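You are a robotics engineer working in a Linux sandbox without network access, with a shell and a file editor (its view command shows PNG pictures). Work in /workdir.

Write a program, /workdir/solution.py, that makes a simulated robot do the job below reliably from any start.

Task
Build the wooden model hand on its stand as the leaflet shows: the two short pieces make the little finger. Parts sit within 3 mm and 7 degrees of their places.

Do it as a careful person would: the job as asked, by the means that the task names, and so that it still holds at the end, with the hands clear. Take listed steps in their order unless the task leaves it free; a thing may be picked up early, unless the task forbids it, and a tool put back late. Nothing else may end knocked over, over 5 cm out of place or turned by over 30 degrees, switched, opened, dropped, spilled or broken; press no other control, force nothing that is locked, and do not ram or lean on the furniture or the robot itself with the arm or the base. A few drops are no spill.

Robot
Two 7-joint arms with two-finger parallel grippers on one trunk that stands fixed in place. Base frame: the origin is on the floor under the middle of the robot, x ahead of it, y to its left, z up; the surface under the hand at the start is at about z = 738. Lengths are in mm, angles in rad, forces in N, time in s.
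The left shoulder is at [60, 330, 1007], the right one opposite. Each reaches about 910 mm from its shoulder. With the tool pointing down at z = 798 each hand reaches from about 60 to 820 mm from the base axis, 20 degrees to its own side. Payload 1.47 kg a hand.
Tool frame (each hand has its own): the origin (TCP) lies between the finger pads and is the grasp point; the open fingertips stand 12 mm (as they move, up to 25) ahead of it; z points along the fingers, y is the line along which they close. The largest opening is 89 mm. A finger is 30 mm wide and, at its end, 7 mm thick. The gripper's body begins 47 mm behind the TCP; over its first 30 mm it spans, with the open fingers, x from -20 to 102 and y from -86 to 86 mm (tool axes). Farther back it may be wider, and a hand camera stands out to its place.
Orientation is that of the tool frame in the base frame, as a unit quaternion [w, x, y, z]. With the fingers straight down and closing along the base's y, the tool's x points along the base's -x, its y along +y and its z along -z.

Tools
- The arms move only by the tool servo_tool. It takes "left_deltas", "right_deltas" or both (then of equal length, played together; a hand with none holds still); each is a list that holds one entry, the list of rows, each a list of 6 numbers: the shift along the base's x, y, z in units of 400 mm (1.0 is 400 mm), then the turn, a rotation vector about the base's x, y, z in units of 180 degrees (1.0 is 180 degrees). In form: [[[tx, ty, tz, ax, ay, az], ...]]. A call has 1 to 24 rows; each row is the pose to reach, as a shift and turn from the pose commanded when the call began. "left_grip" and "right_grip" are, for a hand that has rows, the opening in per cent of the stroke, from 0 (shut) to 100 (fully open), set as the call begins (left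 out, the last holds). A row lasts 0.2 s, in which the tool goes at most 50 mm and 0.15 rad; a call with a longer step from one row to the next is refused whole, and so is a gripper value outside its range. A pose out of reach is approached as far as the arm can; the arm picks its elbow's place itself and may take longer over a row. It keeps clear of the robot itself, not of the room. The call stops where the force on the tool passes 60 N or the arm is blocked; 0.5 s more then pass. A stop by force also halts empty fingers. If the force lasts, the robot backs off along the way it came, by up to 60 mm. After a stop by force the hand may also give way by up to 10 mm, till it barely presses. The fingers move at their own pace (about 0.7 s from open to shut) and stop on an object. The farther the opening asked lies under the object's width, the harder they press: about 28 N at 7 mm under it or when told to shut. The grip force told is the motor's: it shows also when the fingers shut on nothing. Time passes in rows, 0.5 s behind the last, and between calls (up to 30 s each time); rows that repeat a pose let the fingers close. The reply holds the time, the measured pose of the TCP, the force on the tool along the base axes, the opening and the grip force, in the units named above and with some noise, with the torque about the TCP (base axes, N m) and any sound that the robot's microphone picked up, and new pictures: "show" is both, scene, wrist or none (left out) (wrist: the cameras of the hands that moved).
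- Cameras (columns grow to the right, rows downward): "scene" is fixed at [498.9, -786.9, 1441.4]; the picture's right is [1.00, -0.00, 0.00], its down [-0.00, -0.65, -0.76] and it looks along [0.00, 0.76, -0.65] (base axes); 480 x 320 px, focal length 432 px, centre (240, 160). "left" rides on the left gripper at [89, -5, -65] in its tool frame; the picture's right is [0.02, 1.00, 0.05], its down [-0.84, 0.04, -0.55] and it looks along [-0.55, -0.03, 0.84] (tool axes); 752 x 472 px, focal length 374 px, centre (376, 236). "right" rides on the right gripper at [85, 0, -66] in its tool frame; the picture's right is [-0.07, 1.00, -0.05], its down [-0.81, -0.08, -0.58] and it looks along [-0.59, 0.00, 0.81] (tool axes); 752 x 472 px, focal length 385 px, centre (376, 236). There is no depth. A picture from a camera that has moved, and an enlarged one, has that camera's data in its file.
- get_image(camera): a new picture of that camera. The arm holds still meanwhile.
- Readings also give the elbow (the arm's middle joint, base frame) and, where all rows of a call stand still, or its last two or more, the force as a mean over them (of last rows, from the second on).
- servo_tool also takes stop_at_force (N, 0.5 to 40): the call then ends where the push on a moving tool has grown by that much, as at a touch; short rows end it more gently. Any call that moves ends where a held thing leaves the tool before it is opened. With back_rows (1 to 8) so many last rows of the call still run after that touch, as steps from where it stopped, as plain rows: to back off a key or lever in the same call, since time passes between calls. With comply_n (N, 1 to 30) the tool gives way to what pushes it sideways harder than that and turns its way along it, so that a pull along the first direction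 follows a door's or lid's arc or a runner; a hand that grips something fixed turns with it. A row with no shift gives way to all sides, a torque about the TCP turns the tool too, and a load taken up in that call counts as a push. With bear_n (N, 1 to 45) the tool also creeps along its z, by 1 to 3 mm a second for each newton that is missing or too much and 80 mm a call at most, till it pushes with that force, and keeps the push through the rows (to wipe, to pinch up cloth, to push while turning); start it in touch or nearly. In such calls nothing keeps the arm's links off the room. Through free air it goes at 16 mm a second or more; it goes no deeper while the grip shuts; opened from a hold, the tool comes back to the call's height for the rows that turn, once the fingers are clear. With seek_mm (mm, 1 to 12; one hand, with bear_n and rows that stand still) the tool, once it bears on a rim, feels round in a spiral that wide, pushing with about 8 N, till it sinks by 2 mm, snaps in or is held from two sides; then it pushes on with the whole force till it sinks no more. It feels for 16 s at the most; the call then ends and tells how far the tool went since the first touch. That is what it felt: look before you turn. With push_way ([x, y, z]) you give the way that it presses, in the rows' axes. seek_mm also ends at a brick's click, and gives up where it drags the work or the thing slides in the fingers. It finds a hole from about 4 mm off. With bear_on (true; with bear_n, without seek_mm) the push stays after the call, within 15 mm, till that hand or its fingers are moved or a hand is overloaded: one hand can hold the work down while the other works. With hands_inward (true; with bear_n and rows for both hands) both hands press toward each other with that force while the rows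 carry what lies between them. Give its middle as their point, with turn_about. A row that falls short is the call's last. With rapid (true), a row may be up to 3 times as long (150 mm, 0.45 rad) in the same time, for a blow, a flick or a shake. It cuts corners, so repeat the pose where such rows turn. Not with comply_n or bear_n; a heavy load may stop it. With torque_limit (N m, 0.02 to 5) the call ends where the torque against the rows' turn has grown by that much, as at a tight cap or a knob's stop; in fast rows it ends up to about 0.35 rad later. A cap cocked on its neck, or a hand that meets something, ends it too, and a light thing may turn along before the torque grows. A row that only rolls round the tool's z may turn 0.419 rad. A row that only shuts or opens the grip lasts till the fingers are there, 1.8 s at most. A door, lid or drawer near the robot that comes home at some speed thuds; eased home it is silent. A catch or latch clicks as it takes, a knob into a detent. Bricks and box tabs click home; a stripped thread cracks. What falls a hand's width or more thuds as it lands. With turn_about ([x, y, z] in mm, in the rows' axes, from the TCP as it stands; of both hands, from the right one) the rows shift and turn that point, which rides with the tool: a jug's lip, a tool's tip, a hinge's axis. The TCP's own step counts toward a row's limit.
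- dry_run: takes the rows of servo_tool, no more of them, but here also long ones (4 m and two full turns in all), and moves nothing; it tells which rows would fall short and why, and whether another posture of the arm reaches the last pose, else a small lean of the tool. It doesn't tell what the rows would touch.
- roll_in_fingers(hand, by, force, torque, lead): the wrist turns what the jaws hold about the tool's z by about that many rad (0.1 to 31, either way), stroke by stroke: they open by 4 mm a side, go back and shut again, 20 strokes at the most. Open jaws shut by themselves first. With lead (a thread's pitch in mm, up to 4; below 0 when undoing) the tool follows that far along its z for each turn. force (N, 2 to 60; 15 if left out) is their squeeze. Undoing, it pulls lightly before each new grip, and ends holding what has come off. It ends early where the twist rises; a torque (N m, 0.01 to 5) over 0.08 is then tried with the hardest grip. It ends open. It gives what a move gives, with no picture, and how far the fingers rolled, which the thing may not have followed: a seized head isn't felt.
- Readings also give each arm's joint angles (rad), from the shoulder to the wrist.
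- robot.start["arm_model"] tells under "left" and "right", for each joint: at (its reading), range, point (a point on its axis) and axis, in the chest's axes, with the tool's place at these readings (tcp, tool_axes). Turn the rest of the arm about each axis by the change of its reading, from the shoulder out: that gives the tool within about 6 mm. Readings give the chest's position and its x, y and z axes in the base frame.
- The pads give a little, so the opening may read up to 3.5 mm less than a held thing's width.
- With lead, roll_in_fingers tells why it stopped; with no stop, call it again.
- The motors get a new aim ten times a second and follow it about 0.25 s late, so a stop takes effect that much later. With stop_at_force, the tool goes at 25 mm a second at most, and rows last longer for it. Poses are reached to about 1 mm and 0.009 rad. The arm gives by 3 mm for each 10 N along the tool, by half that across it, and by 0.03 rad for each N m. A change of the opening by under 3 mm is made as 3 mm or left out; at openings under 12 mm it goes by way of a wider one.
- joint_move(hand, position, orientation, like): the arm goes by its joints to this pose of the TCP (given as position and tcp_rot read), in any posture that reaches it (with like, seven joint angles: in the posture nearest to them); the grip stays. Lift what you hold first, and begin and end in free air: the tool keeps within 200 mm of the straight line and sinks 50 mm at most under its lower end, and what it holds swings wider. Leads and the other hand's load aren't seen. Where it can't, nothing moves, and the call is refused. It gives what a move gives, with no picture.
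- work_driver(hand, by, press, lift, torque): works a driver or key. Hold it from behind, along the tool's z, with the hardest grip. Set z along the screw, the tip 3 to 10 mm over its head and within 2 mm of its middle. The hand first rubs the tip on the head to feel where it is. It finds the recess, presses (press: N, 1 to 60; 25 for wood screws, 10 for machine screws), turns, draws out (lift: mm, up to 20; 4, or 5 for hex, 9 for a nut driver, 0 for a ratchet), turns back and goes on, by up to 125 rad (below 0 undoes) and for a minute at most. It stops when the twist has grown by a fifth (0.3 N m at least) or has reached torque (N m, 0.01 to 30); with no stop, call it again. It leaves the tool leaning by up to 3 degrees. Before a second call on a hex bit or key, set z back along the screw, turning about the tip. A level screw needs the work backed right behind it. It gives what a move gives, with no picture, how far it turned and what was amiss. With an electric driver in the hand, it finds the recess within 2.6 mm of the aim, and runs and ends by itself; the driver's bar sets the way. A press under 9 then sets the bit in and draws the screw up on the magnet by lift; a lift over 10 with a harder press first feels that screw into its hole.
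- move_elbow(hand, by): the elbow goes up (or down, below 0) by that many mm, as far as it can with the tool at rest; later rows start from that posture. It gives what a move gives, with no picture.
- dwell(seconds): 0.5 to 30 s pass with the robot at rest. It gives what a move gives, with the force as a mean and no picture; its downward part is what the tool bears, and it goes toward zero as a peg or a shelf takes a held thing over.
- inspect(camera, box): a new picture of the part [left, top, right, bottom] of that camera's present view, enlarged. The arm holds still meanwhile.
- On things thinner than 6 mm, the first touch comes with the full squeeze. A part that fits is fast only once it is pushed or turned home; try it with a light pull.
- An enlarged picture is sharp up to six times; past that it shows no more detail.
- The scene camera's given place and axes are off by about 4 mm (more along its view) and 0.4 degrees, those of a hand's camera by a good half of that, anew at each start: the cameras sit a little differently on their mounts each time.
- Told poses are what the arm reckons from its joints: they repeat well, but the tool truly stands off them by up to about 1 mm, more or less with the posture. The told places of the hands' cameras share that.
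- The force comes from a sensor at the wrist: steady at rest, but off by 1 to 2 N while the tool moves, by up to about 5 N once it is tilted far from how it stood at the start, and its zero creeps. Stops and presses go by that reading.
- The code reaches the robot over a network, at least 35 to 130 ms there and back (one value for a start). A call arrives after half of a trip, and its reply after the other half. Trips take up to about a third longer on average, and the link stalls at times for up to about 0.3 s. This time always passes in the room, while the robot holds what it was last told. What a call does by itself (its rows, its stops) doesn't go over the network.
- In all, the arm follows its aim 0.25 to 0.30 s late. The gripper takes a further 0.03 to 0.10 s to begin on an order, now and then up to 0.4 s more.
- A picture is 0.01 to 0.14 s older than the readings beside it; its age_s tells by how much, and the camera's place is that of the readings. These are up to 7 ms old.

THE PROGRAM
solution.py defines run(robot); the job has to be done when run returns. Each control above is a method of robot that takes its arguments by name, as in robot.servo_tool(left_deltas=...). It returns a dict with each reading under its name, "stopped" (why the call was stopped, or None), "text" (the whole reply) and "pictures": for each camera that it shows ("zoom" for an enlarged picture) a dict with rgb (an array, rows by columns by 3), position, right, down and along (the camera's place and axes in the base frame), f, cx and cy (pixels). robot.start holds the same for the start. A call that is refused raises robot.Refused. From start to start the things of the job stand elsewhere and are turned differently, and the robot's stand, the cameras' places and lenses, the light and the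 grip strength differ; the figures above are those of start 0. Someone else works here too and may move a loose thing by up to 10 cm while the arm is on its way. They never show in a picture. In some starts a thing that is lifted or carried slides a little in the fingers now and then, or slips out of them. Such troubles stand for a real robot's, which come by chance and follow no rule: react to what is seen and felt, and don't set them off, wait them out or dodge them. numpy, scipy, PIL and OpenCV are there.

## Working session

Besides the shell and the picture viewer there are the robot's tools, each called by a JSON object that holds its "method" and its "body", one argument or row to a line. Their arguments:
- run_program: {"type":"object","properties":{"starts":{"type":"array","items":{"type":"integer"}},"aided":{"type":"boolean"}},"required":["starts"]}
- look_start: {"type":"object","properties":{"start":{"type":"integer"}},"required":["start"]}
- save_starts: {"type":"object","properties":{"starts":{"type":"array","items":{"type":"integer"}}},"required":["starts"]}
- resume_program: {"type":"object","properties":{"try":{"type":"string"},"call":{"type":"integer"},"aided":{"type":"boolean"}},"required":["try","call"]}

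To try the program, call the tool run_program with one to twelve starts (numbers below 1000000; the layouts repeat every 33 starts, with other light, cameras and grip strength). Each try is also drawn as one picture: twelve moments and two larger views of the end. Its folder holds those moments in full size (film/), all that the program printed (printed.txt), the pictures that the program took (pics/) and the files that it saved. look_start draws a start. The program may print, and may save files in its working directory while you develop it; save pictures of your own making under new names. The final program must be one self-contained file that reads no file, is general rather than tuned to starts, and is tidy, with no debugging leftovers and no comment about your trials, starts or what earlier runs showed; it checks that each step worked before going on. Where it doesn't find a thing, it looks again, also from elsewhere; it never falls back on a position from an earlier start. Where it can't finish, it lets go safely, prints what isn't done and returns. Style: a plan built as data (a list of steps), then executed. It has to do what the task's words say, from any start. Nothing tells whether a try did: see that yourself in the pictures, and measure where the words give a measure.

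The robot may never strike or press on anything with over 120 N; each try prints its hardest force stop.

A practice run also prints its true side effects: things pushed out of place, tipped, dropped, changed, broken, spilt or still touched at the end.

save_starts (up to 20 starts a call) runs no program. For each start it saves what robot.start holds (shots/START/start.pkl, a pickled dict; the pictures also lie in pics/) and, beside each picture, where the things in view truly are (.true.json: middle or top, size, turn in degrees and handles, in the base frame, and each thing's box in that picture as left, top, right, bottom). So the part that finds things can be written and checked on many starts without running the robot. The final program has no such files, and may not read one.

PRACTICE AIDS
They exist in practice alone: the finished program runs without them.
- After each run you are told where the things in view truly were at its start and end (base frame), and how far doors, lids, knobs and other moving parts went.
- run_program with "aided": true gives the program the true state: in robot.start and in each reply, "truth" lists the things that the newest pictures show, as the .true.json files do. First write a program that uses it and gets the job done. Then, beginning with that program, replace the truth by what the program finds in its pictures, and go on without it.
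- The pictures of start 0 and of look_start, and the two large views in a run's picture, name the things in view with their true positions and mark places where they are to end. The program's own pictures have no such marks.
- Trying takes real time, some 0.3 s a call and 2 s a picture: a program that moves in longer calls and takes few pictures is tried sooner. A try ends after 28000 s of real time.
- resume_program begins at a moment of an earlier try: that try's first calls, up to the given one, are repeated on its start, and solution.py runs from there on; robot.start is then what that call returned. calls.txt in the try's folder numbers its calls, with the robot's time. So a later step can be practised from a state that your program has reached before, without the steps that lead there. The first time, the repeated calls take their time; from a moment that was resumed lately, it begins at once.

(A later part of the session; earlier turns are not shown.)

View /workdir/runs/028_start364/film.png

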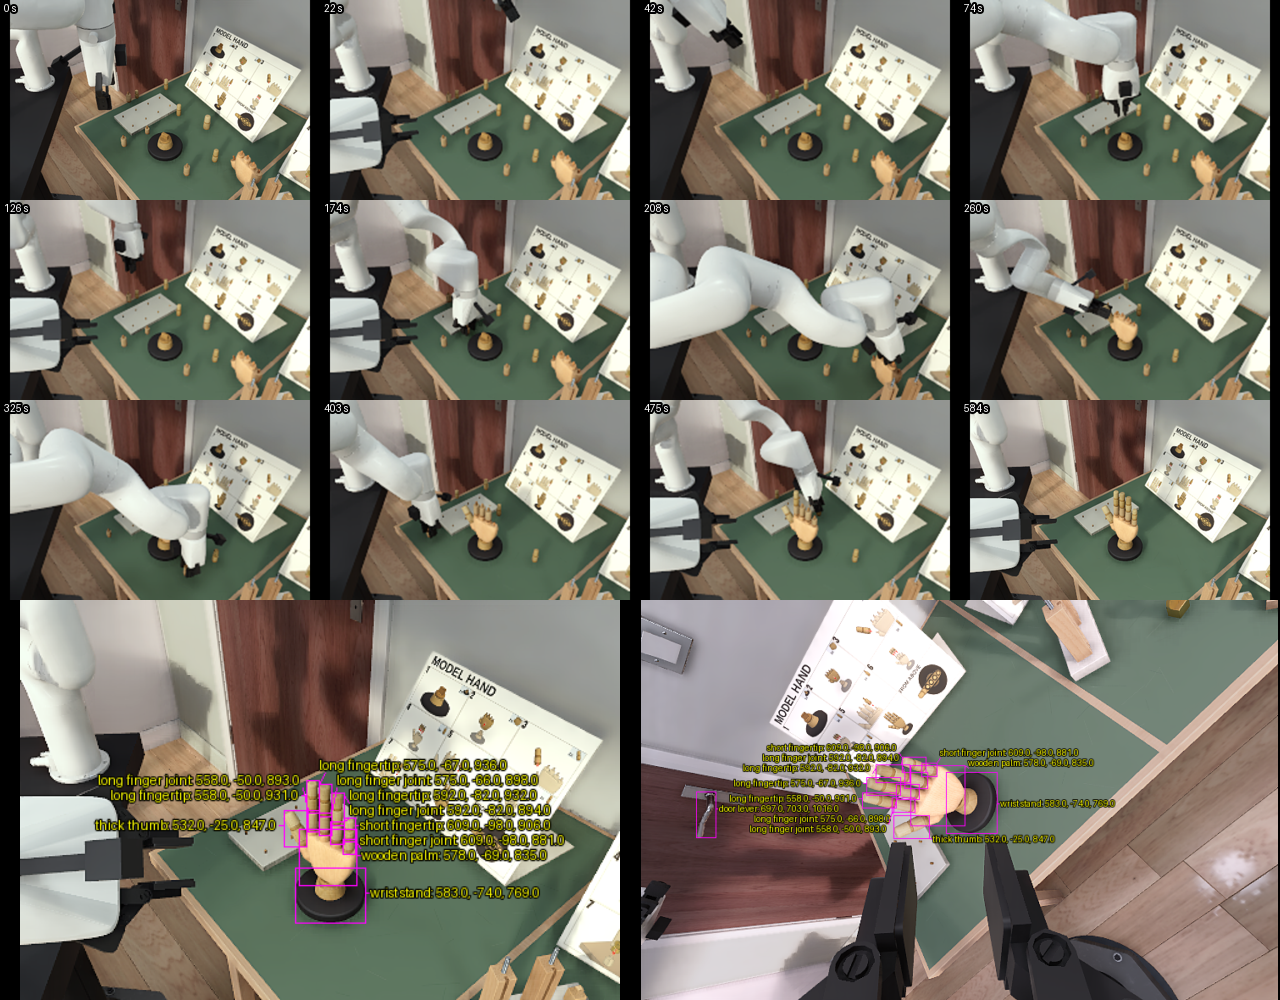

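{"method": "run_program", "body": {
  "starts": [375,376,377,378,379,380,381,382,383,384,385]
}}

```text
start 375: the program ran to its end; ended at 480 s after 318 calls; force stops 0; side effects: none; picture: runs/029_start375/film.png
truly, at the start (base frame, mm): wrist stand middle [361.0, -129.0, 768.0], turned -70.0 degrees; wooden palm middle [545.0, -34.0, 783.0], turned -133.0 degrees; long finger joint middle [502.0, 188.0, 760.0], turned 111.0 degrees; long fingertip middle [621.0, 78.0, 745.0], turned -80.0 degrees; long finger joint middle [411.0, 71.0, 772.0], turned 162.0 degrees; long fingertip middle [368.0, 90.0, 761.0], turned 119.0 degrees; long finger joint middle [369.0, -24.0, 760.0], turned -32.0 degrees; long fingertip middle [327.0, 91.0, 761.0], turned 72.0 degrees; short finger joint middle [506.0, 106.0, 766.0], turned -59.0 degrees; short fingertip middle [511.0, -112.0, 755.0], turned 139.0 degrees; thick thumb middle [504.0, -159.0, 765.0], turned 136.0 degrees; peg board middle [492.0, 83.0, 747.0], turned -81.0 degrees; grooved post middle [463.0, -382.0, 820.0], turned -110.0 degrees; grooved post middle [521.0, -403.0, 820.0], turned -110.0 degrees; post holder middle [521.0, -403.0, 748.0], turned -110.0 degrees; leaflet middle [760.0, -103.0, 876.0], turned -90.0 degrees
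truly, at the end (base frame, mm): wrist stand middle [361.0, -129.0, 768.0], turned -70.0 degrees; wooden palm middle [364.0, -136.0, 827.0], turned 110.0 degrees; long finger joint middle [358.0, -119.0, 880.0], turned 57.0 degrees; long fingertip middle [373.0, -158.0, 914.0], turned -175.0 degrees; long finger joint middle [365.0, -139.0, 884.0], turned -163.0 degrees; long fingertip middle [358.0, -119.0, 915.0], turned 169.0 degrees; long finger joint middle [372.0, -159.0, 879.0], turned 32.0 degrees; long fingertip middle [365.0, -139.0, 919.0], turned 152.0 degrees; short finger joint middle [351.0, -100.0, 869.0], turned 4.0 degrees; short fingertip middle [351.0, -99.0, 891.0], turned -141.0 degrees; thick thumb middle [384.0, -189.0, 838.0], turned -137.0 degrees; grooved post middle [463.0, -382.0, 820.0], turned -110.0 degrees; grooved post middle [521.0, -403.0, 820.0], turned -110.0 degrees; peep sight middle [360.0, -457.0, 758.0], turned -70.0 degrees; post holder middle [521.0, -403.0, 748.0], turned -110.0 degrees; sight stem middle [579.0, -424.0, 769.0], turned -110.0 degrees

start 376: the program ran to its end; ended at 534 s after 389 calls; force stops 0; side effects: none; picture: runs/029_start376/film.png
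truly, at the start (base frame, mm): wrist stand middle [687.0, -68.0, 778.0], turned -103.0 degrees; wooden palm middle [653.0, -279.0, 795.0], turned 115.0 degrees; long finger joint middle [643.0, -163.0, 770.0], turned 134.0 degrees; long fingertip middle [509.0, -74.0, 771.0], turned -44.0 degrees; long finger joint middle [506.0, -14.0, 770.0], turned -24.0 degrees; long fingertip middle [528.0, 84.0, 784.0], turned 141.0 degrees; long finger joint middle [441.0, 28.0, 770.0], turned 147.0 degrees; long fingertip middle [597.0, -114.0, 771.0], turned 120.0 degrees; short finger joint middle [605.0, 214.0, 776.0], turned 163.0 degrees; short fingertip middle [559.0, 246.0, 764.0], turned 50.0 degrees; thick thumb middle [488.0, -120.0, 775.0], turned 62.0 degrees; peg board middle [538.0, 135.0, 755.0], turned -53.0 degrees
truly, at the end (base frame, mm): wrist stand middle [688.0, -68.0, 778.0], turned -103.0 degrees; wooden palm middle [690.0, -60.0, 844.0], turned -103.0 degrees; long finger joint middle [686.0, -79.0, 902.0], turned -164.0 degrees; long fingertip middle [696.0, -34.0, 939.0], turned -57.0 degrees; long finger joint middle [696.0, -34.0, 901.0], turned -22.0 degrees; long fingertip middle [686.0, -79.0, 940.0], turned -158.0 degrees; long finger joint middle [691.0, -56.0, 907.0], turned -151.0 degrees; long fingertip middle [691.0, -56.0, 945.0], turned -163.0 degrees; short finger joint middle [681.0, -101.0, 890.0], turned -167.0 degrees; short fingertip middle [681.0, -101.0, 914.0], turned 127.0 degrees; thick thumb middle [704.0, 2.0, 856.0], turned 78.0 degrees; peep sight middle [673.0, -382.0, 766.0], turned 25.0 degrees; door lever middle [745.0, 718.0, 1026.0], turned to -0.0 degrees (shut 0.0, open 40.0)
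truly, parts that move: door lever turns from 0 (shut) to 40 (open) degrees: -0 at the start, -0 to -0 on the way, -0 at the end

start 377: the program ran to its end; ended at 495 s after 368 calls; force stops 0; side effects: none; picture: runs/029_start377/film.png
truly, at the start (base frame, mm): wrist stand middle [602.0, -104.0, 778.0], turned -65.0 degrees; wooden palm middle [531.0, -272.0, 795.0], turned 2.0 degrees; long finger joint middle [392.0, 8.0, 770.0], turned -159.0 degrees; long fingertip middle [450.0, -155.0, 771.0], turned -20.0 degrees; long finger joint middle [703.0, -178.0, 770.0], turned 9.0 degrees; long fingertip middle [436.0, 41.0, 771.0], turned -13.0 degrees; long finger joint middle [343.0, -5.0, 770.0], turned 68.0 degrees; long fingertip middle [500.0, -102.0, 771.0], turned -18.0 degrees; short finger joint middle [699.0, -254.0, 763.0], turned 117.0 degrees; short fingertip middle [642.0, -364.0, 764.0], turned 22.0 degrees; thick thumb middle [553.0, -29.0, 787.0], turned -162.0 degrees; peg board middle [527.0, 7.0, 755.0], turned -56.0 degrees; grooved post middle [727.0, -427.0, 827.0], turned -95.0 degrees; grooved post middle [789.0, -433.0, 827.0], turned -95.0 degrees; post holder middle [789.0, -433.0, 755.0], turned -95.0 degrees; peep sight middle [754.0, -527.0, 766.0], turned -53.0 degrees
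truly, at the end (base frame, mm): wrist stand middle [602.0, -104.0, 778.0], turned -65.0 degrees; wooden palm middle [605.0, -111.0, 844.0], turned 115.0 degrees; long finger joint middle [606.0, -114.0, 907.0], turned -89.0 degrees; long fingertip middle [616.0, -136.0, 940.0], turned 50.0 degrees; long finger joint middle [596.0, -93.0, 903.0], turned -132.0 degrees; long fingertip middle [606.0, -114.0, 945.0], turned 57.0 degrees; long finger joint middle [616.0, -136.0, 902.0], turned 137.0 degrees; long fingertip middle [596.0, -94.0, 941.0], turned 38.0 degrees; short finger joint middle [587.0, -72.0, 890.0], turned -129.0 degrees; short fingertip middle [587.0, -72.0, 915.0], turned 136.0 degrees; thick thumb middle [631.0, -169.0, 856.0], turned -142.0 degrees; door lever middle [717.0, 604.0, 1025.0], turned to -0.0 degrees (shut 0.0, open 40.0); grooved post middle [727.0, -427.0, 827.0], turned -95.0 degrees
truly, parts that move: door lever turns from 0 (shut) to 40 (open) degrees: -0 at the start, -0 to -0 on the way, -0 at the end; light switch rocker turns from -7 (shut) to 7 (open) degrees: 7 at the start, 7 to 7 on the way, 7 at the end

start 378: the program ran to its end; ended at 567 s after 384 calls; force stops 0; side effects: none; picture: runs/029_start378/film.png
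truly, at the start (base frame, mm): wrist stand middle [621.0, -79.0, 775.0], turned 69.0 degrees; wooden palm middle [705.0, -276.0, 791.0], turned -118.0 degrees; long finger joint middle [520.0, -234.0, 767.0], turned -59.0 degrees; long fingertip middle [528.0, -28.0, 768.0], turned 122.0 degrees; long finger joint middle [476.0, -83.0, 767.0], turned 152.0 degrees; long fingertip middle [367.0, 11.0, 768.0], turned 140.0 degrees; long finger joint middle [695.0, 16.0, 767.0], turned 38.0 degrees; long fingertip middle [407.0, 54.0, 768.0], turned -133.0 degrees; short finger joint middle [584.0, 221.0, 761.0], turned -101.0 degrees; short fingertip middle [440.0, -46.0, 761.0], turned 42.0 degrees; thick thumb middle [713.0, -64.0, 771.0], turned 173.0 degrees; peg board middle [524.0, 94.0, 753.0], turned 114.0 degrees
truly, at the end (base frame, mm): wrist stand middle [621.0, -79.0, 775.0], turned 69.0 degrees; wooden palm middle [624.0, -72.0, 838.0], turned -109.0 degrees; long finger joint middle [625.0, -69.0, 898.0], turned 177.0 degrees; long fingertip middle [632.0, -47.0, 930.0], turned 118.0 degrees; long finger joint middle [632.0, -47.0, 893.0], turned 117.0 degrees; long fingertip middle [624.0, -69.0, 935.0], turned -14.0 degrees; long finger joint middle [618.0, -90.0, 894.0], turned 153.0 degrees; long fingertip middle [618.0, -90.0, 931.0], turned 73.0 degrees; short finger joint middle [610.0, -110.0, 882.0], turned -74.0 degrees; short fingertip middle [610.0, -110.0, 906.0], turned -97.0 degrees; thick thumb middle [644.0, -15.0, 850.0], turned 130.0 degrees; door lever middle [746.0, 670.0, 1024.0], turned to -0.0 degrees (shut 0.0, open 40.0)
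truly, parts that move: door lever turns from 0 (shut) to 40 (open) degrees: -0 at the start, -0 to -0 on the way, -0 at the end

start 379: the program ran to its end; ended at 798 s after 528 calls; force stops 0; side effects: none; picture: runs/029_start379/film.png
truly, at the start (base frame, mm): wrist stand middle [710.0, 64.0, 775.0], turned 67.0 degrees; wooden palm middle [862.0, -56.0, 790.0], turned 37.0 degrees; long finger joint middle [481.0, 149.0, 779.0], turned -98.0 degrees; long fingertip middle [498.0, -31.0, 769.0], turned -5.0 degrees; long finger joint middle [580.0, 117.0, 768.0], turned 6.0 degrees; long fingertip middle [445.0, 42.0, 769.0], turned -164.0 degrees; long finger joint middle [656.0, 226.0, 768.0], turned 98.0 degrees; long fingertip middle [568.0, -84.0, 769.0], turned 126.0 degrees; short finger joint middle [616.0, 92.0, 762.0], turned 76.0 degrees; short fingertip middle [462.0, 233.0, 762.0], turned 174.0 degrees; thick thumb middle [661.0, -50.0, 772.0], turned 48.0 degrees; peg board middle [524.0, 171.0, 754.0], turned -23.0 degrees
truly, at the end (base frame, mm): wrist stand middle [710.0, 64.0, 775.0], turned 67.0 degrees; wooden palm middle [708.0, 57.0, 834.0], turned 69.0 degrees; long finger joint middle [699.0, 35.0, 886.0], turned -87.0 degrees; long fingertip middle [707.0, 54.0, 925.0], turned 0.0 degrees; long finger joint middle [707.0, 54.0, 890.0], turned 29.0 degrees; long fingertip middle [715.0, 74.0, 921.0], turned 102.0 degrees; long finger joint middle [714.0, 73.0, 887.0], turned 13.0 degrees; long fingertip middle [699.0, 35.0, 920.0], turned 134.0 degrees; short finger joint middle [722.0, 93.0, 875.0], turned 9.0 degrees; short fingertip middle [722.0, 93.0, 897.0], turned 138.0 degrees; thick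 thumb middle [687.0, 4.0, 845.0], turned 70.0 degrees; door lever middle [441.0, 773.0, 1026.0], turned to -0.0 degrees (shut 0.0, open 40.0); light switch rocker middle [775.0, 529.0, 1198.0], turned to 7.0 degrees (shut -7.0, open 7.0); leaflet middle [767.0, 338.0, 871.0], turned -31.0 degrees
truly, parts that move: door lever turns from 0 (shut) to 40 (open) degrees: -0 at the start, -0 to -0 on the way, -0 at the end; light switch rocker turns from -7 (shut) to 7 (open) degrees: 7 at the start, 7 to 7 on the way, 7 at the end

start 380: the program ran to its end; ended at 546 s after 375 calls; force stops 0; side effects: none; picture: runs/029_start380/film.png
truly, at the start (base frame, mm): wrist stand middle [602.0, -4.0, 771.0], turned -58.0 degrees; wooden palm middle [678.0, -247.0, 787.0], turned 40.0 degrees; long finger joint middle [679.0, 197.0, 763.0], turned -70.0 degrees; long fingertip middle [708.0, -154.0, 764.0], turned 154.0 degrees; long finger joint middle [501.0, 13.0, 763.0], turned -102.0 degrees; long fingertip middle [755.0, 143.0, 764.0], turned -55.0 degrees; long finger joint middle [753.0, 107.0, 763.0], turned 168.0 degrees; long fingertip middle [545.0, 204.0, 764.0], turned -28.0 degrees; short finger joint middle [506.0, -196.0, 757.0], turned -137.0 degrees; short fingertip middle [456.0, 52.0, 758.0], turned -126.0 degrees; thick thumb middle [572.0, -160.0, 768.0], turned 57.0 degrees; grooved post middle [564.0, -298.0, 822.0], turned -145.0 degrees; grooved post middle [600.0, -349.0, 822.0], turned -145.0 degrees; peg board middle [564.0, 138.0, 749.0], turned -91.0 degrees; peep sight middle [515.0, -378.0, 763.0], turned -21.0 degrees; post holder middle [600.0, -349.0, 750.0], turned -145.0 degrees
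truly, at the end (base frame, mm): wrist stand middle [602.0, -4.0, 771.0], turned -58.0 degrees; wooden palm middle [607.0, -10.0, 832.0], turned 122.0 degrees; long finger joint middle [609.0, -13.0, 890.0], turned -53.0 degrees; long fingertip middle [619.0, -32.0, 921.0], turned -145.0 degrees; long finger joint middle [620.0, -32.0, 885.0], turned -41.0 degrees; long fingertip middle [609.0, -13.0, 926.0], turned -99.0 degrees; long finger joint middle [597.0, 5.0, 886.0], turned 95.0 degrees; long fingertip middle [598.0, 5.0, 922.0], turned -72.0 degrees; short finger joint middle [586.0, 23.0, 875.0], turned -44.0 degrees; short fingertip middle [586.0, 24.0, 898.0], turned -139.0 degrees; thick thumb middle [637.0, -61.0, 843.0], turned 68.0 degrees; grooved post middle [564.0, -298.0, 822.0], turned -145.0 degrees; grooved post middle [600.0, -349.0, 822.0], turned -145.0 degrees; peep sight middle [515.0, -378.0, 763.0], turned -21.0 degrees; peg board middle [564.0, 138.0, 749.0], turned -91.0 degrees; sight stem middle [636.0, -400.0, 771.0], turned -145.0 degrees

start 381: the program ran to its end; ended at 498 s after 354 calls; force stops 0; side effects: none; picture: runs/029_start381/film.png
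truly, at the start (base frame, mm): wrist stand middle [516.0, -198.0, 765.0], turned -163.0 degrees; wooden palm middle [651.0, -295.0, 780.0], turned 174.0 degrees; long finger joint middle [325.0, -12.0, 757.0], turned -136.0 degrees; long fingertip middle [552.0, 217.0, 758.0], turned 87.0 degrees; long finger joint middle [387.0, -125.0, 757.0], turned -75.0 degrees; long fingertip middle [365.0, -83.0, 758.0], turned -46.0 degrees; long finger joint middle [316.0, 91.0, 757.0], turned -65.0 degrees; long fingertip middle [276.0, 49.0, 758.0], turned -24.0 degrees; short finger joint middle [497.0, -18.0, 752.0], turned -176.0 degrees; short fingertip middle [455.0, -243.0, 752.0], turned 96.0 degrees; thick thumb middle [671.0, -72.0, 762.0], turned 28.0 degrees; peg board middle [465.0, 70.0, 744.0], turned -66.0 degrees; grooved post middle [632.0, -371.0, 817.0], turned -101.0 degrees; grooved post middle [693.0, -382.0, 817.0], turned -101.0 degrees; post holder middle [693.0, -382.0, 745.0], turned -101.0 degrees
truly, at the end (base frame, mm): wrist stand middle [516.0, -198.0, 765.0], turned -163.0 degrees; wooden palm middle [523.0, -195.0, 825.0], turned -162.0 degrees; long finger joint middle [506.0, -201.0, 878.0], turned -163.0 degrees; long fingertip middle [546.0, -188.0, 911.0], turned -30.0 degrees; long finger joint middle [527.0, -194.0, 882.0], turned -87.0 degrees; long fingertip middle [506.0, -201.0, 912.0], turned -73.0 degrees; long finger joint middle [546.0, -188.0, 877.0], turned -107.0 degrees; long fingertip middle [527.0, -195.0, 916.0], turned -65.0 degrees; short finger joint middle [487.0, -208.0, 866.0], turned 172.0 degrees; short fingertip middle [487.0, -208.0, 889.0], turned 145.0 degrees; thick thumb middle [578.0, -177.0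, 835.0], turned 16.0 degrees; grooved post middle [632.0, -371.0, 817.0], turned -101.0 degrees; grooved post middle [693.0, -382.0, 817.0], turned -101.0 degrees; peep sight middle [693.0, -450.0, 758.0], turned -71.0 degrees; post holder middle [693.0, -382.0, 745.0], turned -101.0 degrees

start 382: the program ran to its end; ended at 516 s after 372 calls; force stops 0; side effects: none; picture: runs/029_start382/film.png
truly, at the start (base frame, mm): wrist stand middle [710.0, -211.0, 772.0], turned 105.0 degrees; wooden palm middle [861.0, -277.0, 787.0], turned -130.0 degrees; long finger joint middle [643.0, 160.0, 765.0], turned -50.0 degrees; long fingertip middle [538.0, 116.0, 766.0], turned 137.0 degrees; long finger joint middle [682.0, -2.0, 765.0], turned 137.0 degrees; long fingertip middle [582.0, -196.0, 766.0], turned -114.0 degrees; long finger joint middle [537.0, -210.0, 765.0], turned 130.0 degrees; long fingertip middle [569.0, 128.0, 766.0], turned -167.0 degrees; short finger joint middle [524.0, -264.0, 760.0], turned 138.0 degrees; short fingertip middle [424.0, -175.0, 760.0], turned 97.0 degrees; thick thumb middle [728.0, -21.0, 769.0], turned 158.0 degrees; peg board middle [484.0, -74.0, 752.0], turned -26.0 degrees; grooved post middle [749.0, -452.0, 826.0], turned -66.0 degrees
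truly, at the end (base frame, mm): wrist stand middle [710.0, -211.0, 772.0], turned 105.0 degrees; wooden palm middle [708.0, -204.0, 830.0], turned -75.0 degrees; long finger joint middle [702.0, -181.0, 880.0], turned -141.0 degrees; long fingertip middle [713.0, -221.0, 915.0], turned 18.0 degrees; long finger joint middle [713.0, -221.0, 881.0], turned 31.0 degrees; long fingertip middle [702.0, -182.0, 914.0], turned -160.0 degrees; long finger joint middle [708.0, -201.0, 885.0], turned 40.0 degrees; long fingertip middle [708.0, -201.0, 918.0], turned 73.0 degrees; short finger joint middle [718.0, -240.0, 870.0], turned 49.0 degrees; short fingertip middle [718.0, -240.0, 892.0], turned 126.0 degrees; thick thumb middle [694.0, -151.0, 840.0], turned 163.0 degrees; door lever middle [722.0, 608.0, 1024.0], turned to -0.0 degrees (shut 0.0, open 40.0); grooved post middle [749.0, -452.0, 826.0], turned -66.0 degrees; door middle [557.0, 845.0, 1002.0], turned to 0.0 degrees (shut 0.0, open 100.0)
truly, parts that move: door lever turns from 0 (shut) to 40 (open) degrees: -0 at the start, -0 to -0 on the way, -0 at the end; door turns from 0 (shut) to 100 (open) degrees: 0 at the start, 0 to 0 on the way, 0 at the end

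start 383: the program ran to its end; ended at 555 s after 385 calls; force stops 0; side effects: none; picture: runs/029_start383/film.png
truly, at the start (base frame, mm): wrist stand middle [606.0, 148.0, 760.0], turned -53.0 degrees; wooden palm middle [688.0, 24.0, 776.0], turned -117.0 degrees; long finger joint middle [575.0, -22.0, 753.0], turned -59.0 degrees; long fingertip middle [532.0, 252.0, 754.0], turned -13.0 degrees; long finger joint middle [661.0, 254.0, 753.0], turned -155.0 degrees; long fingertip middle [470.0, 136.0, 754.0], turned 143.0 degrees; long finger joint middle [280.0, 208.0, 753.0], turned -40.0 degrees; long fingertip middle [425.0, 87.0, 754.0], turned -3.0 degrees; short finger joint middle [692.0, 133.0, 747.0], turned -102.0 degrees; short fingertip middle [397.0, 247.0, 759.0], turned -177.0 degrees; thick thumb middle [733.0, 214.0, 757.0], turned 74.0 degrees; peg board middle [416.0, 241.0, 739.0], turned -28.0 degrees; grooved post middle [799.0, -57.0, 813.0], turned -60.0 degrees; leaflet middle [813.0, 360.0, 858.0], turned -36.0 degrees; grooved post middle [853.0, -27.0, 813.0], turned -60.0 degrees; peep sight middle [805.0, -137.0, 753.0], turned 33.0 degrees
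truly, at the end (base frame, mm): wrist stand middle [606.0, 148.0, 760.0], turned -53.0 degrees; wooden palm middle [610.0, 142.0, 821.0], turned 125.0 degrees; long finger joint middle [624.0, 122.0, 874.0], turned -9.0 degrees; long fingertip middle [600.0, 157.0, 910.0], turned 127.0 degrees; long finger joint middle [612.0, 139.0, 879.0], turned -31.0 degrees; long fingertip middle [624.0, 122.0, 909.0], turned 178.0 degrees; long finger joint middle [600.0, 157.0, 875.0], turned 24.0 degrees; long fingertip middle [612.0, 139.0, 914.0], turned 152.0 degrees; short finger joint middle [588.0, 174.0, 863.0], turned -67.0 degrees; short fingertip middle [588.0, 174.0, 886.0], turned 143.0 degrees; thick thumb middle [643.0, 94.0, 832.0], turned 57.0 degrees; light switch rocker middle [689.0, 640.0, 1183.0], turned to 7.0 degrees (shut -7.0, open 7.0); peg board middle [416.0, 241.0, 739.0], turned -28.0 degrees
truly, parts that move: light switch rocker turns from -7 (shut) to 7 (open) degrees: 7 at the start, 7 to 7 on the way, 7 at the end

start 384: the program ran to its end; ended at 482 s after 361 calls; force stops 0; side effects: none; picture: runs/029_start384/film.png
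truly, at the start (base frame, mm): wrist stand middle [653.0, 139.0, 767.0], turned 156.0 degrees; wooden palm middle [514.0, 8.0, 783.0], turned -2.0 degrees; long finger joint middle [359.0, 42.0, 771.0], turned -152.0 degrees; long fingertip middle [386.0, 36.0, 772.0], turned 148.0 degrees; long finger joint middle [629.0, 29.0, 760.0], turned 127.0 degrees; long fingertip middle [554.0, 242.0, 761.0], turned -3.0 degrees; long finger joint middle [418.0, 40.0, 760.0], turned -21.0 degrees; long fingertip middle [415.0, 363.0, 761.0], turned 111.0 degrees; short finger joint middle [278.0, 119.0, 754.0], turned -129.0 degrees; short fingertip middle [388.0, 327.0, 755.0], turned 32.0 degrees; thick thumb middle [595.0, 219.0, 764.0], turned -81.0 degrees; peg board middle [399.0, 128.0, 747.0], turned -35.0 degrees; leaflet middle [697.0, 341.0, 878.0], turned -33.0 degrees
truly, at the end (base frame, mm): wrist stand middle [653.0, 138.0, 767.0], turned 156.0 degrees; wooden palm middle [647.0, 141.0, 826.0], turned -25.0 degrees; long finger joint middle [663.0, 134.0, 878.0], turned -161.0 degrees; long fingertip middle [625.0, 151.0, 912.0], turned 169.0 degrees; long finger joint middle [625.0, 151.0, 877.0], turned 133.0 degrees; long fingertip middle [663.0, 134.0, 912.0], turned -12.0 degrees; long finger joint middle [644.0, 142.0, 882.0], turned -16.0 degrees; long fingertip middle [644.0, 142.0, 916.0], turned 102.0 degrees; short finger joint middle [681.0, 125.0, 867.0], turned 71.0 degrees; short fingertip middle [681.0, 125.0, 889.0], turned 7.0 degrees; thick thumb middle [595.0, 165.0, 837.0], turned -105.0 degrees; light switch rocker middle [701.0, 556.0, 1190.0], turned to 7.0 degrees (shut -7.0, open 7.0); leaflet middle [697.0, 341.0, 878.0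], turned -33.0 degrees; door lever middle [387.0, 824.0, 1018.0], turned to -0.0 degrees (shut 0.0, open 40.0)
truly, parts that move: door lever turns from 0 (shut) to 40 (open) degrees: -0 at the start, -0 to -0 on the way, -0 at the end; light switch rocker turns from -7 (shut) to 7 (open) degrees: 7 at the start, 7 to 7 on the way, 7 at the end

start 385: the program ran to its end; ended at 470 s after 357 calls; force stops 0; side effects: none; picture: runs/029_start385/film.png
truly, at the start (base frame, mm): wrist stand middle [650.0, 63.0, 776.0], turned -8.0 degrees; wooden palm middle [783.0, -6.0, 794.0], turned 106.0 degrees; long finger joint middle [468.0, -23.0, 768.0], turned -123.0 degrees; long fingertip middle [531.0, -38.0, 769.0], turned 70.0 degrees; long finger joint middle [509.0, 62.0, 768.0], turned 51.0 degrees; long fingertip middle [600.0, -99.0, 769.0], turned -128.0 degrees; long finger joint middle [407.0, -3.0, 768.0], turned -65.0 degrees; long fingertip middle [680.0, -64.0, 769.0], turned 135.0 degrees; short finger joint middle [653.0, -115.0, 762.0], turned -81.0 degrees; short fingertip middle [387.0, 91.0, 762.0], turned -44.0 degrees; thick thumb middle [539.0, -108.0, 773.0], turned 59.0 degrees; peg board middle [497.0, 205.0, 753.0], turned -50.0 degrees; peep sight middle [764.0, -301.0, 767.0], turned -6.0 degrees
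truly, at the end (base frame, mm): wrist stand middle [650.0, 63.0, 776.0], turned -8.0 degrees; wooden palm middle [658.0, 62.0, 842.0], turned 172.0 degrees; long finger joint middle [662.0, 61.0, 905.0], turned -86.0 degrees; long fingertip middle [661.0, 61.0, 943.0], turned 107.0 degrees; long finger joint middle [685.0, 58.0, 900.0], turned 43.0 degrees; long fingertip middle [685.0, 58.0, 938.0], turned -136.0 degrees; long finger joint middle [638.0, 65.0, 901.0], turned -28.0 degrees; long fingertip middle [638.0, 64.0, 939.0], turned 157.0 degrees; short finger joint middle [616.0, 68.0, 888.0], turned -105.0 degrees; short fingertip middle [616.0, 68.0, 913.0], turned -23.0 degrees; thick thumb middle [720.0, 53.0, 854.0], turned 57.0 degrees; door lever middle [569.0, 782.0, 1024.0], turned to -0.0 degrees (shut 0.0, open 40.0); light switch rocker middle [832.0, 463.0, 1196.0], turned to 7.0 degrees (shut -7.0, open 7.0); peg board middle [497.0, 205.0, 753.0], turned -50.0 degrees
truly, parts that move: light switch rocker turns from -7 (shut) to 7 (open) degrees: 7 at the start, 7 to 7 on the way, 7 at the end; door lever turns from 0 (shut) to 40 (open) degrees: -0 at the start, -0 to -0 on the way, -0 at the end
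```

```bash
cd /workdir && python3 dev/sum.py 29
```

```text
== 029_start375 [318 t480 c73] END The hand is built. | surveys 1 merit 1.29 id 0.90@77 pick 0.00@0 held 0.65@229 base 0.62@85 sits 0.49@98 rests 0 watch 4
     [216 t330 c51]   STOP servo_tool 2.5 stopped in row 11 (left hand): force
== 029_start376 [388 t534 c120] END The hand is built. | surveys 1 merit 1.29 id 0.53@237 pick 0.00@0 held 0.61@257 base 0.64@85 sits 0.81@229 rests 0 watch 6
     [94 t168 c63]   STOP servo_tool 7 stopped in row 8 (right hand): force
     [183 t265 c74]   REFUSED joint_move was refused: it found no way there; nothing moved right [425.6, 22.8, 862.8] [0.712, 0.101, 0.
== 029_start377 [368 t495 c94] END The hand is built. | surveys 1 merit 1.22 id 0.86@58 pick 0.00@0 held 0.71@195 base 0.80@226 sits 0.52@361 rests 0 watch 2
== 029_start378 [383 t567 c156] END The hand is built. | surveys 1 merit 1.13 id 0.84@233 pick 0.00@0 held 0.69@213 base 0.80@123 sits 0.74@377 rests 0 watch 1
     [208 t334 c119]   REFUSED joint_move was refused: it found no way there; nothing moved right [571.2, 24.1, 1143.0] [1.131, 0.562, 
== 029_start379 [526 t798 c185] END The hand is built. | surveys 3 merit 1.15 id 0.91@72 pick 0.00@0 held 0.45@308 base 0.74@282 sits 0.10@143 rests 1 watch 9
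     [109 t190 c72]   STOP servo_tool None stopped in row 9 (right hand): the held thing left the tool; the commanded pose is now the m
     thumb: the thumb is no longer in the fingers
     [161 t276 c90]   STOP servo_tool None stopped in row 9 (left hand): the held thing left the tool; the commanded pose is now the me
     [161 t276 c90]   SOUND heard: thud
     thumb: the thumb is no longer in the fingers
     [220 t369 c110]   STOP servo_tool 3 stopped in row 5 (right hand): force
     [235 t390 c111]   REFUSED joint_move was refused: it found no way there; nothing moved right [593.7, -9.9, 856.6] [0.328, 0.517, 0
     [471 t720 c175]   REFUSED joint_move was refused: it found no way there; nothing moved left [424.2, 37.4, 869.6] [1.122, 0.134, -0
== 029_start380 [375 t546 c103] END The hand is built. | surveys 1 merit 1.31 id 0.85@64 pick 0.00@0 held 0.58@73 base 0.81@116 sits 0.77@340 rests 0 watch 2
== 029_start381 [354 t498 c129] END The hand is built. | surveys 1 merit 1.24 id 0.87@60 pick 0.00@0 held 0.54@330 base 0.82@158 sits 0.71@346 rests 0 watch 2
== 029_start382 [372 t516 c86] END The hand is built. | surveys 1 merit 1.33 id 0.83@124 pick 0.00@0 held 0.56@352 base 0.65@287 sits 0.65@202 rests 0 watch 4
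== 029_start383 [385 t555 c137] END The hand is built. | surveys 1 merit 1.0 id 0.85@190 pick 0.00@0 held 0.65@142 base 0.79@147 sits 0.84@230 rests 0 watch 4
     [215 t344 c105]   STOP servo_tool 7 stopped in row 7 (left hand): force
== 029_start384 [360 t482 c96] END The hand is built. | surveys 1 merit 1.17 id 0.84@332 pick 0.00@0 held 0.71@141 base 0.79@204 sits 0.87@153 rests 0 watch 2
     [95 t161 c49]   REFUSED joint_move was refused: it found no way there; nothing moved left [591.1, 219.2, 863.8] [0.213, 0.195, -0.
     [136 t211 c58]   STOP servo_tool 7 stopped in row 9 (left hand): force
== 029_start385 [357 t470 c83] END The hand is built. | surveys 1 merit 1.33 id 0.85@88 pick 0.00@0 held 0.67@341 base 0.73@106 sits 0.79@173 rests 0 watch 3
```

```bash
cd /workdir && grep -v "^$" runs/029_start379/printed.txt | awk '{if (match($0,/^\[[0-9]+/)) n=substr($0,2,RLENGTH-1)+0; if (n>=95 && n<=262) print}' | grep -v "^     [lst][oh].* up 1.0\|calibrate\|slid" | cut -c1-170 | head -70
```

```text
[97 t175 c71]   sits lrs palm 0.92 e441 d[-0.  -0.8 -0.4] r[-0.   0.1 -1.9] stand 0.89 e215 d[ 0.1 -0.9 -0.3] r[-0.3 -0.  -0.3]
[97 t175 c71]   NOTE 0.2 mm 0.3 deg
[97 t175 c71] CHOOSE thumb right [659. -49. 745.] cost 0.1+0.0+0.2 tcp[-4.1  0.  45.3] z[ 0.34 -0.   -0.94] to [681.  -9. 857.]
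[104 t180 c72]   identify lrs thumb 0.97 e204 d[ 0.1 -1.7  1.2] r[ 0. -0.  0.]
[104 t180 c72]   identify lrs thumb 0.97 e204 d[0.  0.  0.5] r[ 0. -0.  0.]
[107 t186 c72]   grasp r thumb 0.93 e61 d[ 0.5 -0.  -0.8] r[ 0. -0.  0.]
[109 t190 c72]   STOP servo_tool None stopped in row 9 (right hand): the held thing left the tool; the commanded pose is now the measured one
thumb: the thumb is no longer in the fingers
[139 t238 c77]   watch left True [564. 152. 953.]
[143 t238 c77]   sits lrs thumb 0.10 e-70 d[ 0.   0.3 -1.2] r[-0.4  0.5  0.2] palm 0.88 e351 d[-0.1 -0.5  0.6] r[0.2 0.1 0.2]
[146 t244 c87] SURVEY table 743.4 
     stand [709.  64. 775.] up 1.0 yaw 69 m0.89 s0.58 
     palm [709.  64. 835.] up 1.0 yaw 69 m1.14 s0.78 
     thumb [725. -94. 756.] up -0.1 yaw 52 m1.30 s0.84
[146 t244 c88] CHOOSE thumb left [704. -78. 757.] cost 2.5+0.9+0.2 tcp[-20.1   0.   20.3] z[ 0.87 -0.    0.5 ] to [588.  10. 774.]
[154 t262 c89]   identify lrs thumb 0.96 e241 d[-0.4 -0.7 -0. ] r[-0.2 -0.3  0. ]
[154 t262 c89]   identify lrs thumb 0.96 e241 d[0. 0. 0.] r[-0. -0. -0.]
[157 t268 c90]   grasp l thumb 0.94 e82 d[ 0.3  0.1 -0.7] r[-0.2 -0.3  0. ]
[161 t276 c90]   STOP servo_tool None stopped in row 9 (left hand): the held thing left the tool; the commanded pose is now the measured one
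[161 t276 c90]   SOUND heard: thud
thumb: the thumb is no longer in the fingers
[189 t321 c95]   watch left True [563. 154. 954.]
[193 t321 c95]   sits lrs thumb 0.11 e-65 d[-1.6  1.   1. ] r[-0.3 -0.2 -0.2] palm 0.88 e352 d[ 0.7 -1.2  0.5] r[0.1 0.  0.3]
[196 t327 c105] SURVEY table 743.4 
     stand [708.  65. 775.] up 1.0 yaw 69 m0.99 s0.62 
     palm [709.  64. 835.] up 1.0 yaw 69 m1.23 s0.85 
     thumb [713. -84. 756.] up -0.0 yaw 42 m1.26 s0.80
[196 t327 c107] CHOOSE thumb right [695. -65. 757.] cost 1.2+2.1+0.3 tcp[16.   0.  29.3] z[-1. -0. -0.] to [592.  -3. 769.]
[203 t344 c108]   identify lrs thumb 0.96 e214 d[ 1.8 -3.8  0.6] r[ 0.2  0.2 -0. ]
[203 t344 c108]   identify lrs thumb 0.95 e215 d[-0.   0.   0.2] r[0. 0. 0.]
[206 t350 c108]   grasp r thumb 0.95 e74 d[ 0.3 -0.2 -1. ] r[-0.3 -0.3  0.1]
[209 t357 c109]  PUT None open -1.0 cost 0.2 tcp[591.8  -3.3 770.1] z[-0.    0.03 -1.  ] x [0. 1. 0.]
[213 t360 c110]   sight lrs thumb 0.87 e83 d[-0.4  0.2 -0.1] r[-0.  -0.   0.2]
[218 t365 c110]   sight lrs thumb 0.86 e64 d[-0.4 -0.2  0.1] r[ 0.1 -0.   0.2]
[218 t365 c110]   above [0.13 4.18 0.01] [0.5, 0.5, -0.2]
[220 t369 c110]   STOP servo_tool 3 stopped in row 5 (right hand): the force on the tool changed by as much as was asked; the commanded pose now lies on the row's line, a
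[220 t369 c110]   home [0.35 2.18 0.01] [0.4, -0.1, 0.9]
[222 t373 c110] CHOOSE thumb right [592.  27. 754.] cost 0.9+0.8+0.4 tcp[-20.1   0.   36.1] z[ 0.87 -0.   -0.5 ] to [684. -17. 843.]
[229 t378 c110]   identify lrs thumb 0.93 e135 d[1.7 1.7 3. ] r[ 1.3 -0.   0.6]
[229 t378 c110]   identify lrs thumb 0.94 e137 d[ 0.  -0.5  0.3] r[-0.2 -0.  -0. ]
[232 t384 c111]   grasp r thumb 0.94 e56 d[-0.3  0.4 -0.4] r[ 0.2  0.  -0.1]
[235 t390 c111]  PUT thumb open -2.0 cost 0.4 tcp[683.8 -18.  843.1] z[0.14 0.99 0.07] x [-0.2 -0.1  1. ]
[235 t390 c111]   REFUSED joint_move was refused: it found no way there; nothing moved right [593.7, -9.9, 856.6] [0.328, 0.517, 0.087, 1.773, 0.738, 0.764, 1.436] [667.5
[240 t397 c111]   sight lrs thumb 0.84 e69 d[-0.4  0.1  0.1] r[0. 0. 0.] palm 0.90 e350 d[ 0.9 -0.3 -2. ] r[ 0.1  0.1 -0. ]
[245 t402 c112]   sight lrs thumb 0.86 e64 d[-0.2  0.1 -0.1] r[ 0.1 -0.1 -0.1] palm 0.89 e302 d[-0.3  0.1 -0. ] r[0.1 0.  0.1]
[245 t402 c112]   above [ 0.31 14.68  0.  ] [0.4, 0.3, -0.1]
[247 t407 c112]   home [0.69 0.02 0.  ] [-3.5, -3.0, 3.5]
[252 t411 c112]   sits lrs thumb 0.88 e121 d[0.4 0.2 0.5] r[ 2.6 -1.7 -0.5] palm 0.85 e329 d[ 0.3  0.7 -0. ] r[-0.1 -0.1  0.3]
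[252 t411 c112]   NOTE 0.7 mm 3.2 deg
[252 t411 c112] CHOOSE index finger's joint right [480. 152. 757.] cost 0.3+0.0+0.2 tcp[-9.1  0.  36.9] z[ 0.64 -0.   -0.77] to [694.  27. 899.]
[260 t418 c113]   identify lrs long joint 0.92 e113 d[-0.1 -2.6 -0.7] r[ 0. -0. -0.]
[260 t418 c113]   identify lrs long joint 0.92 e112 d[ 0.   0.  -0.3] r[ 0. -0. -0.]
```

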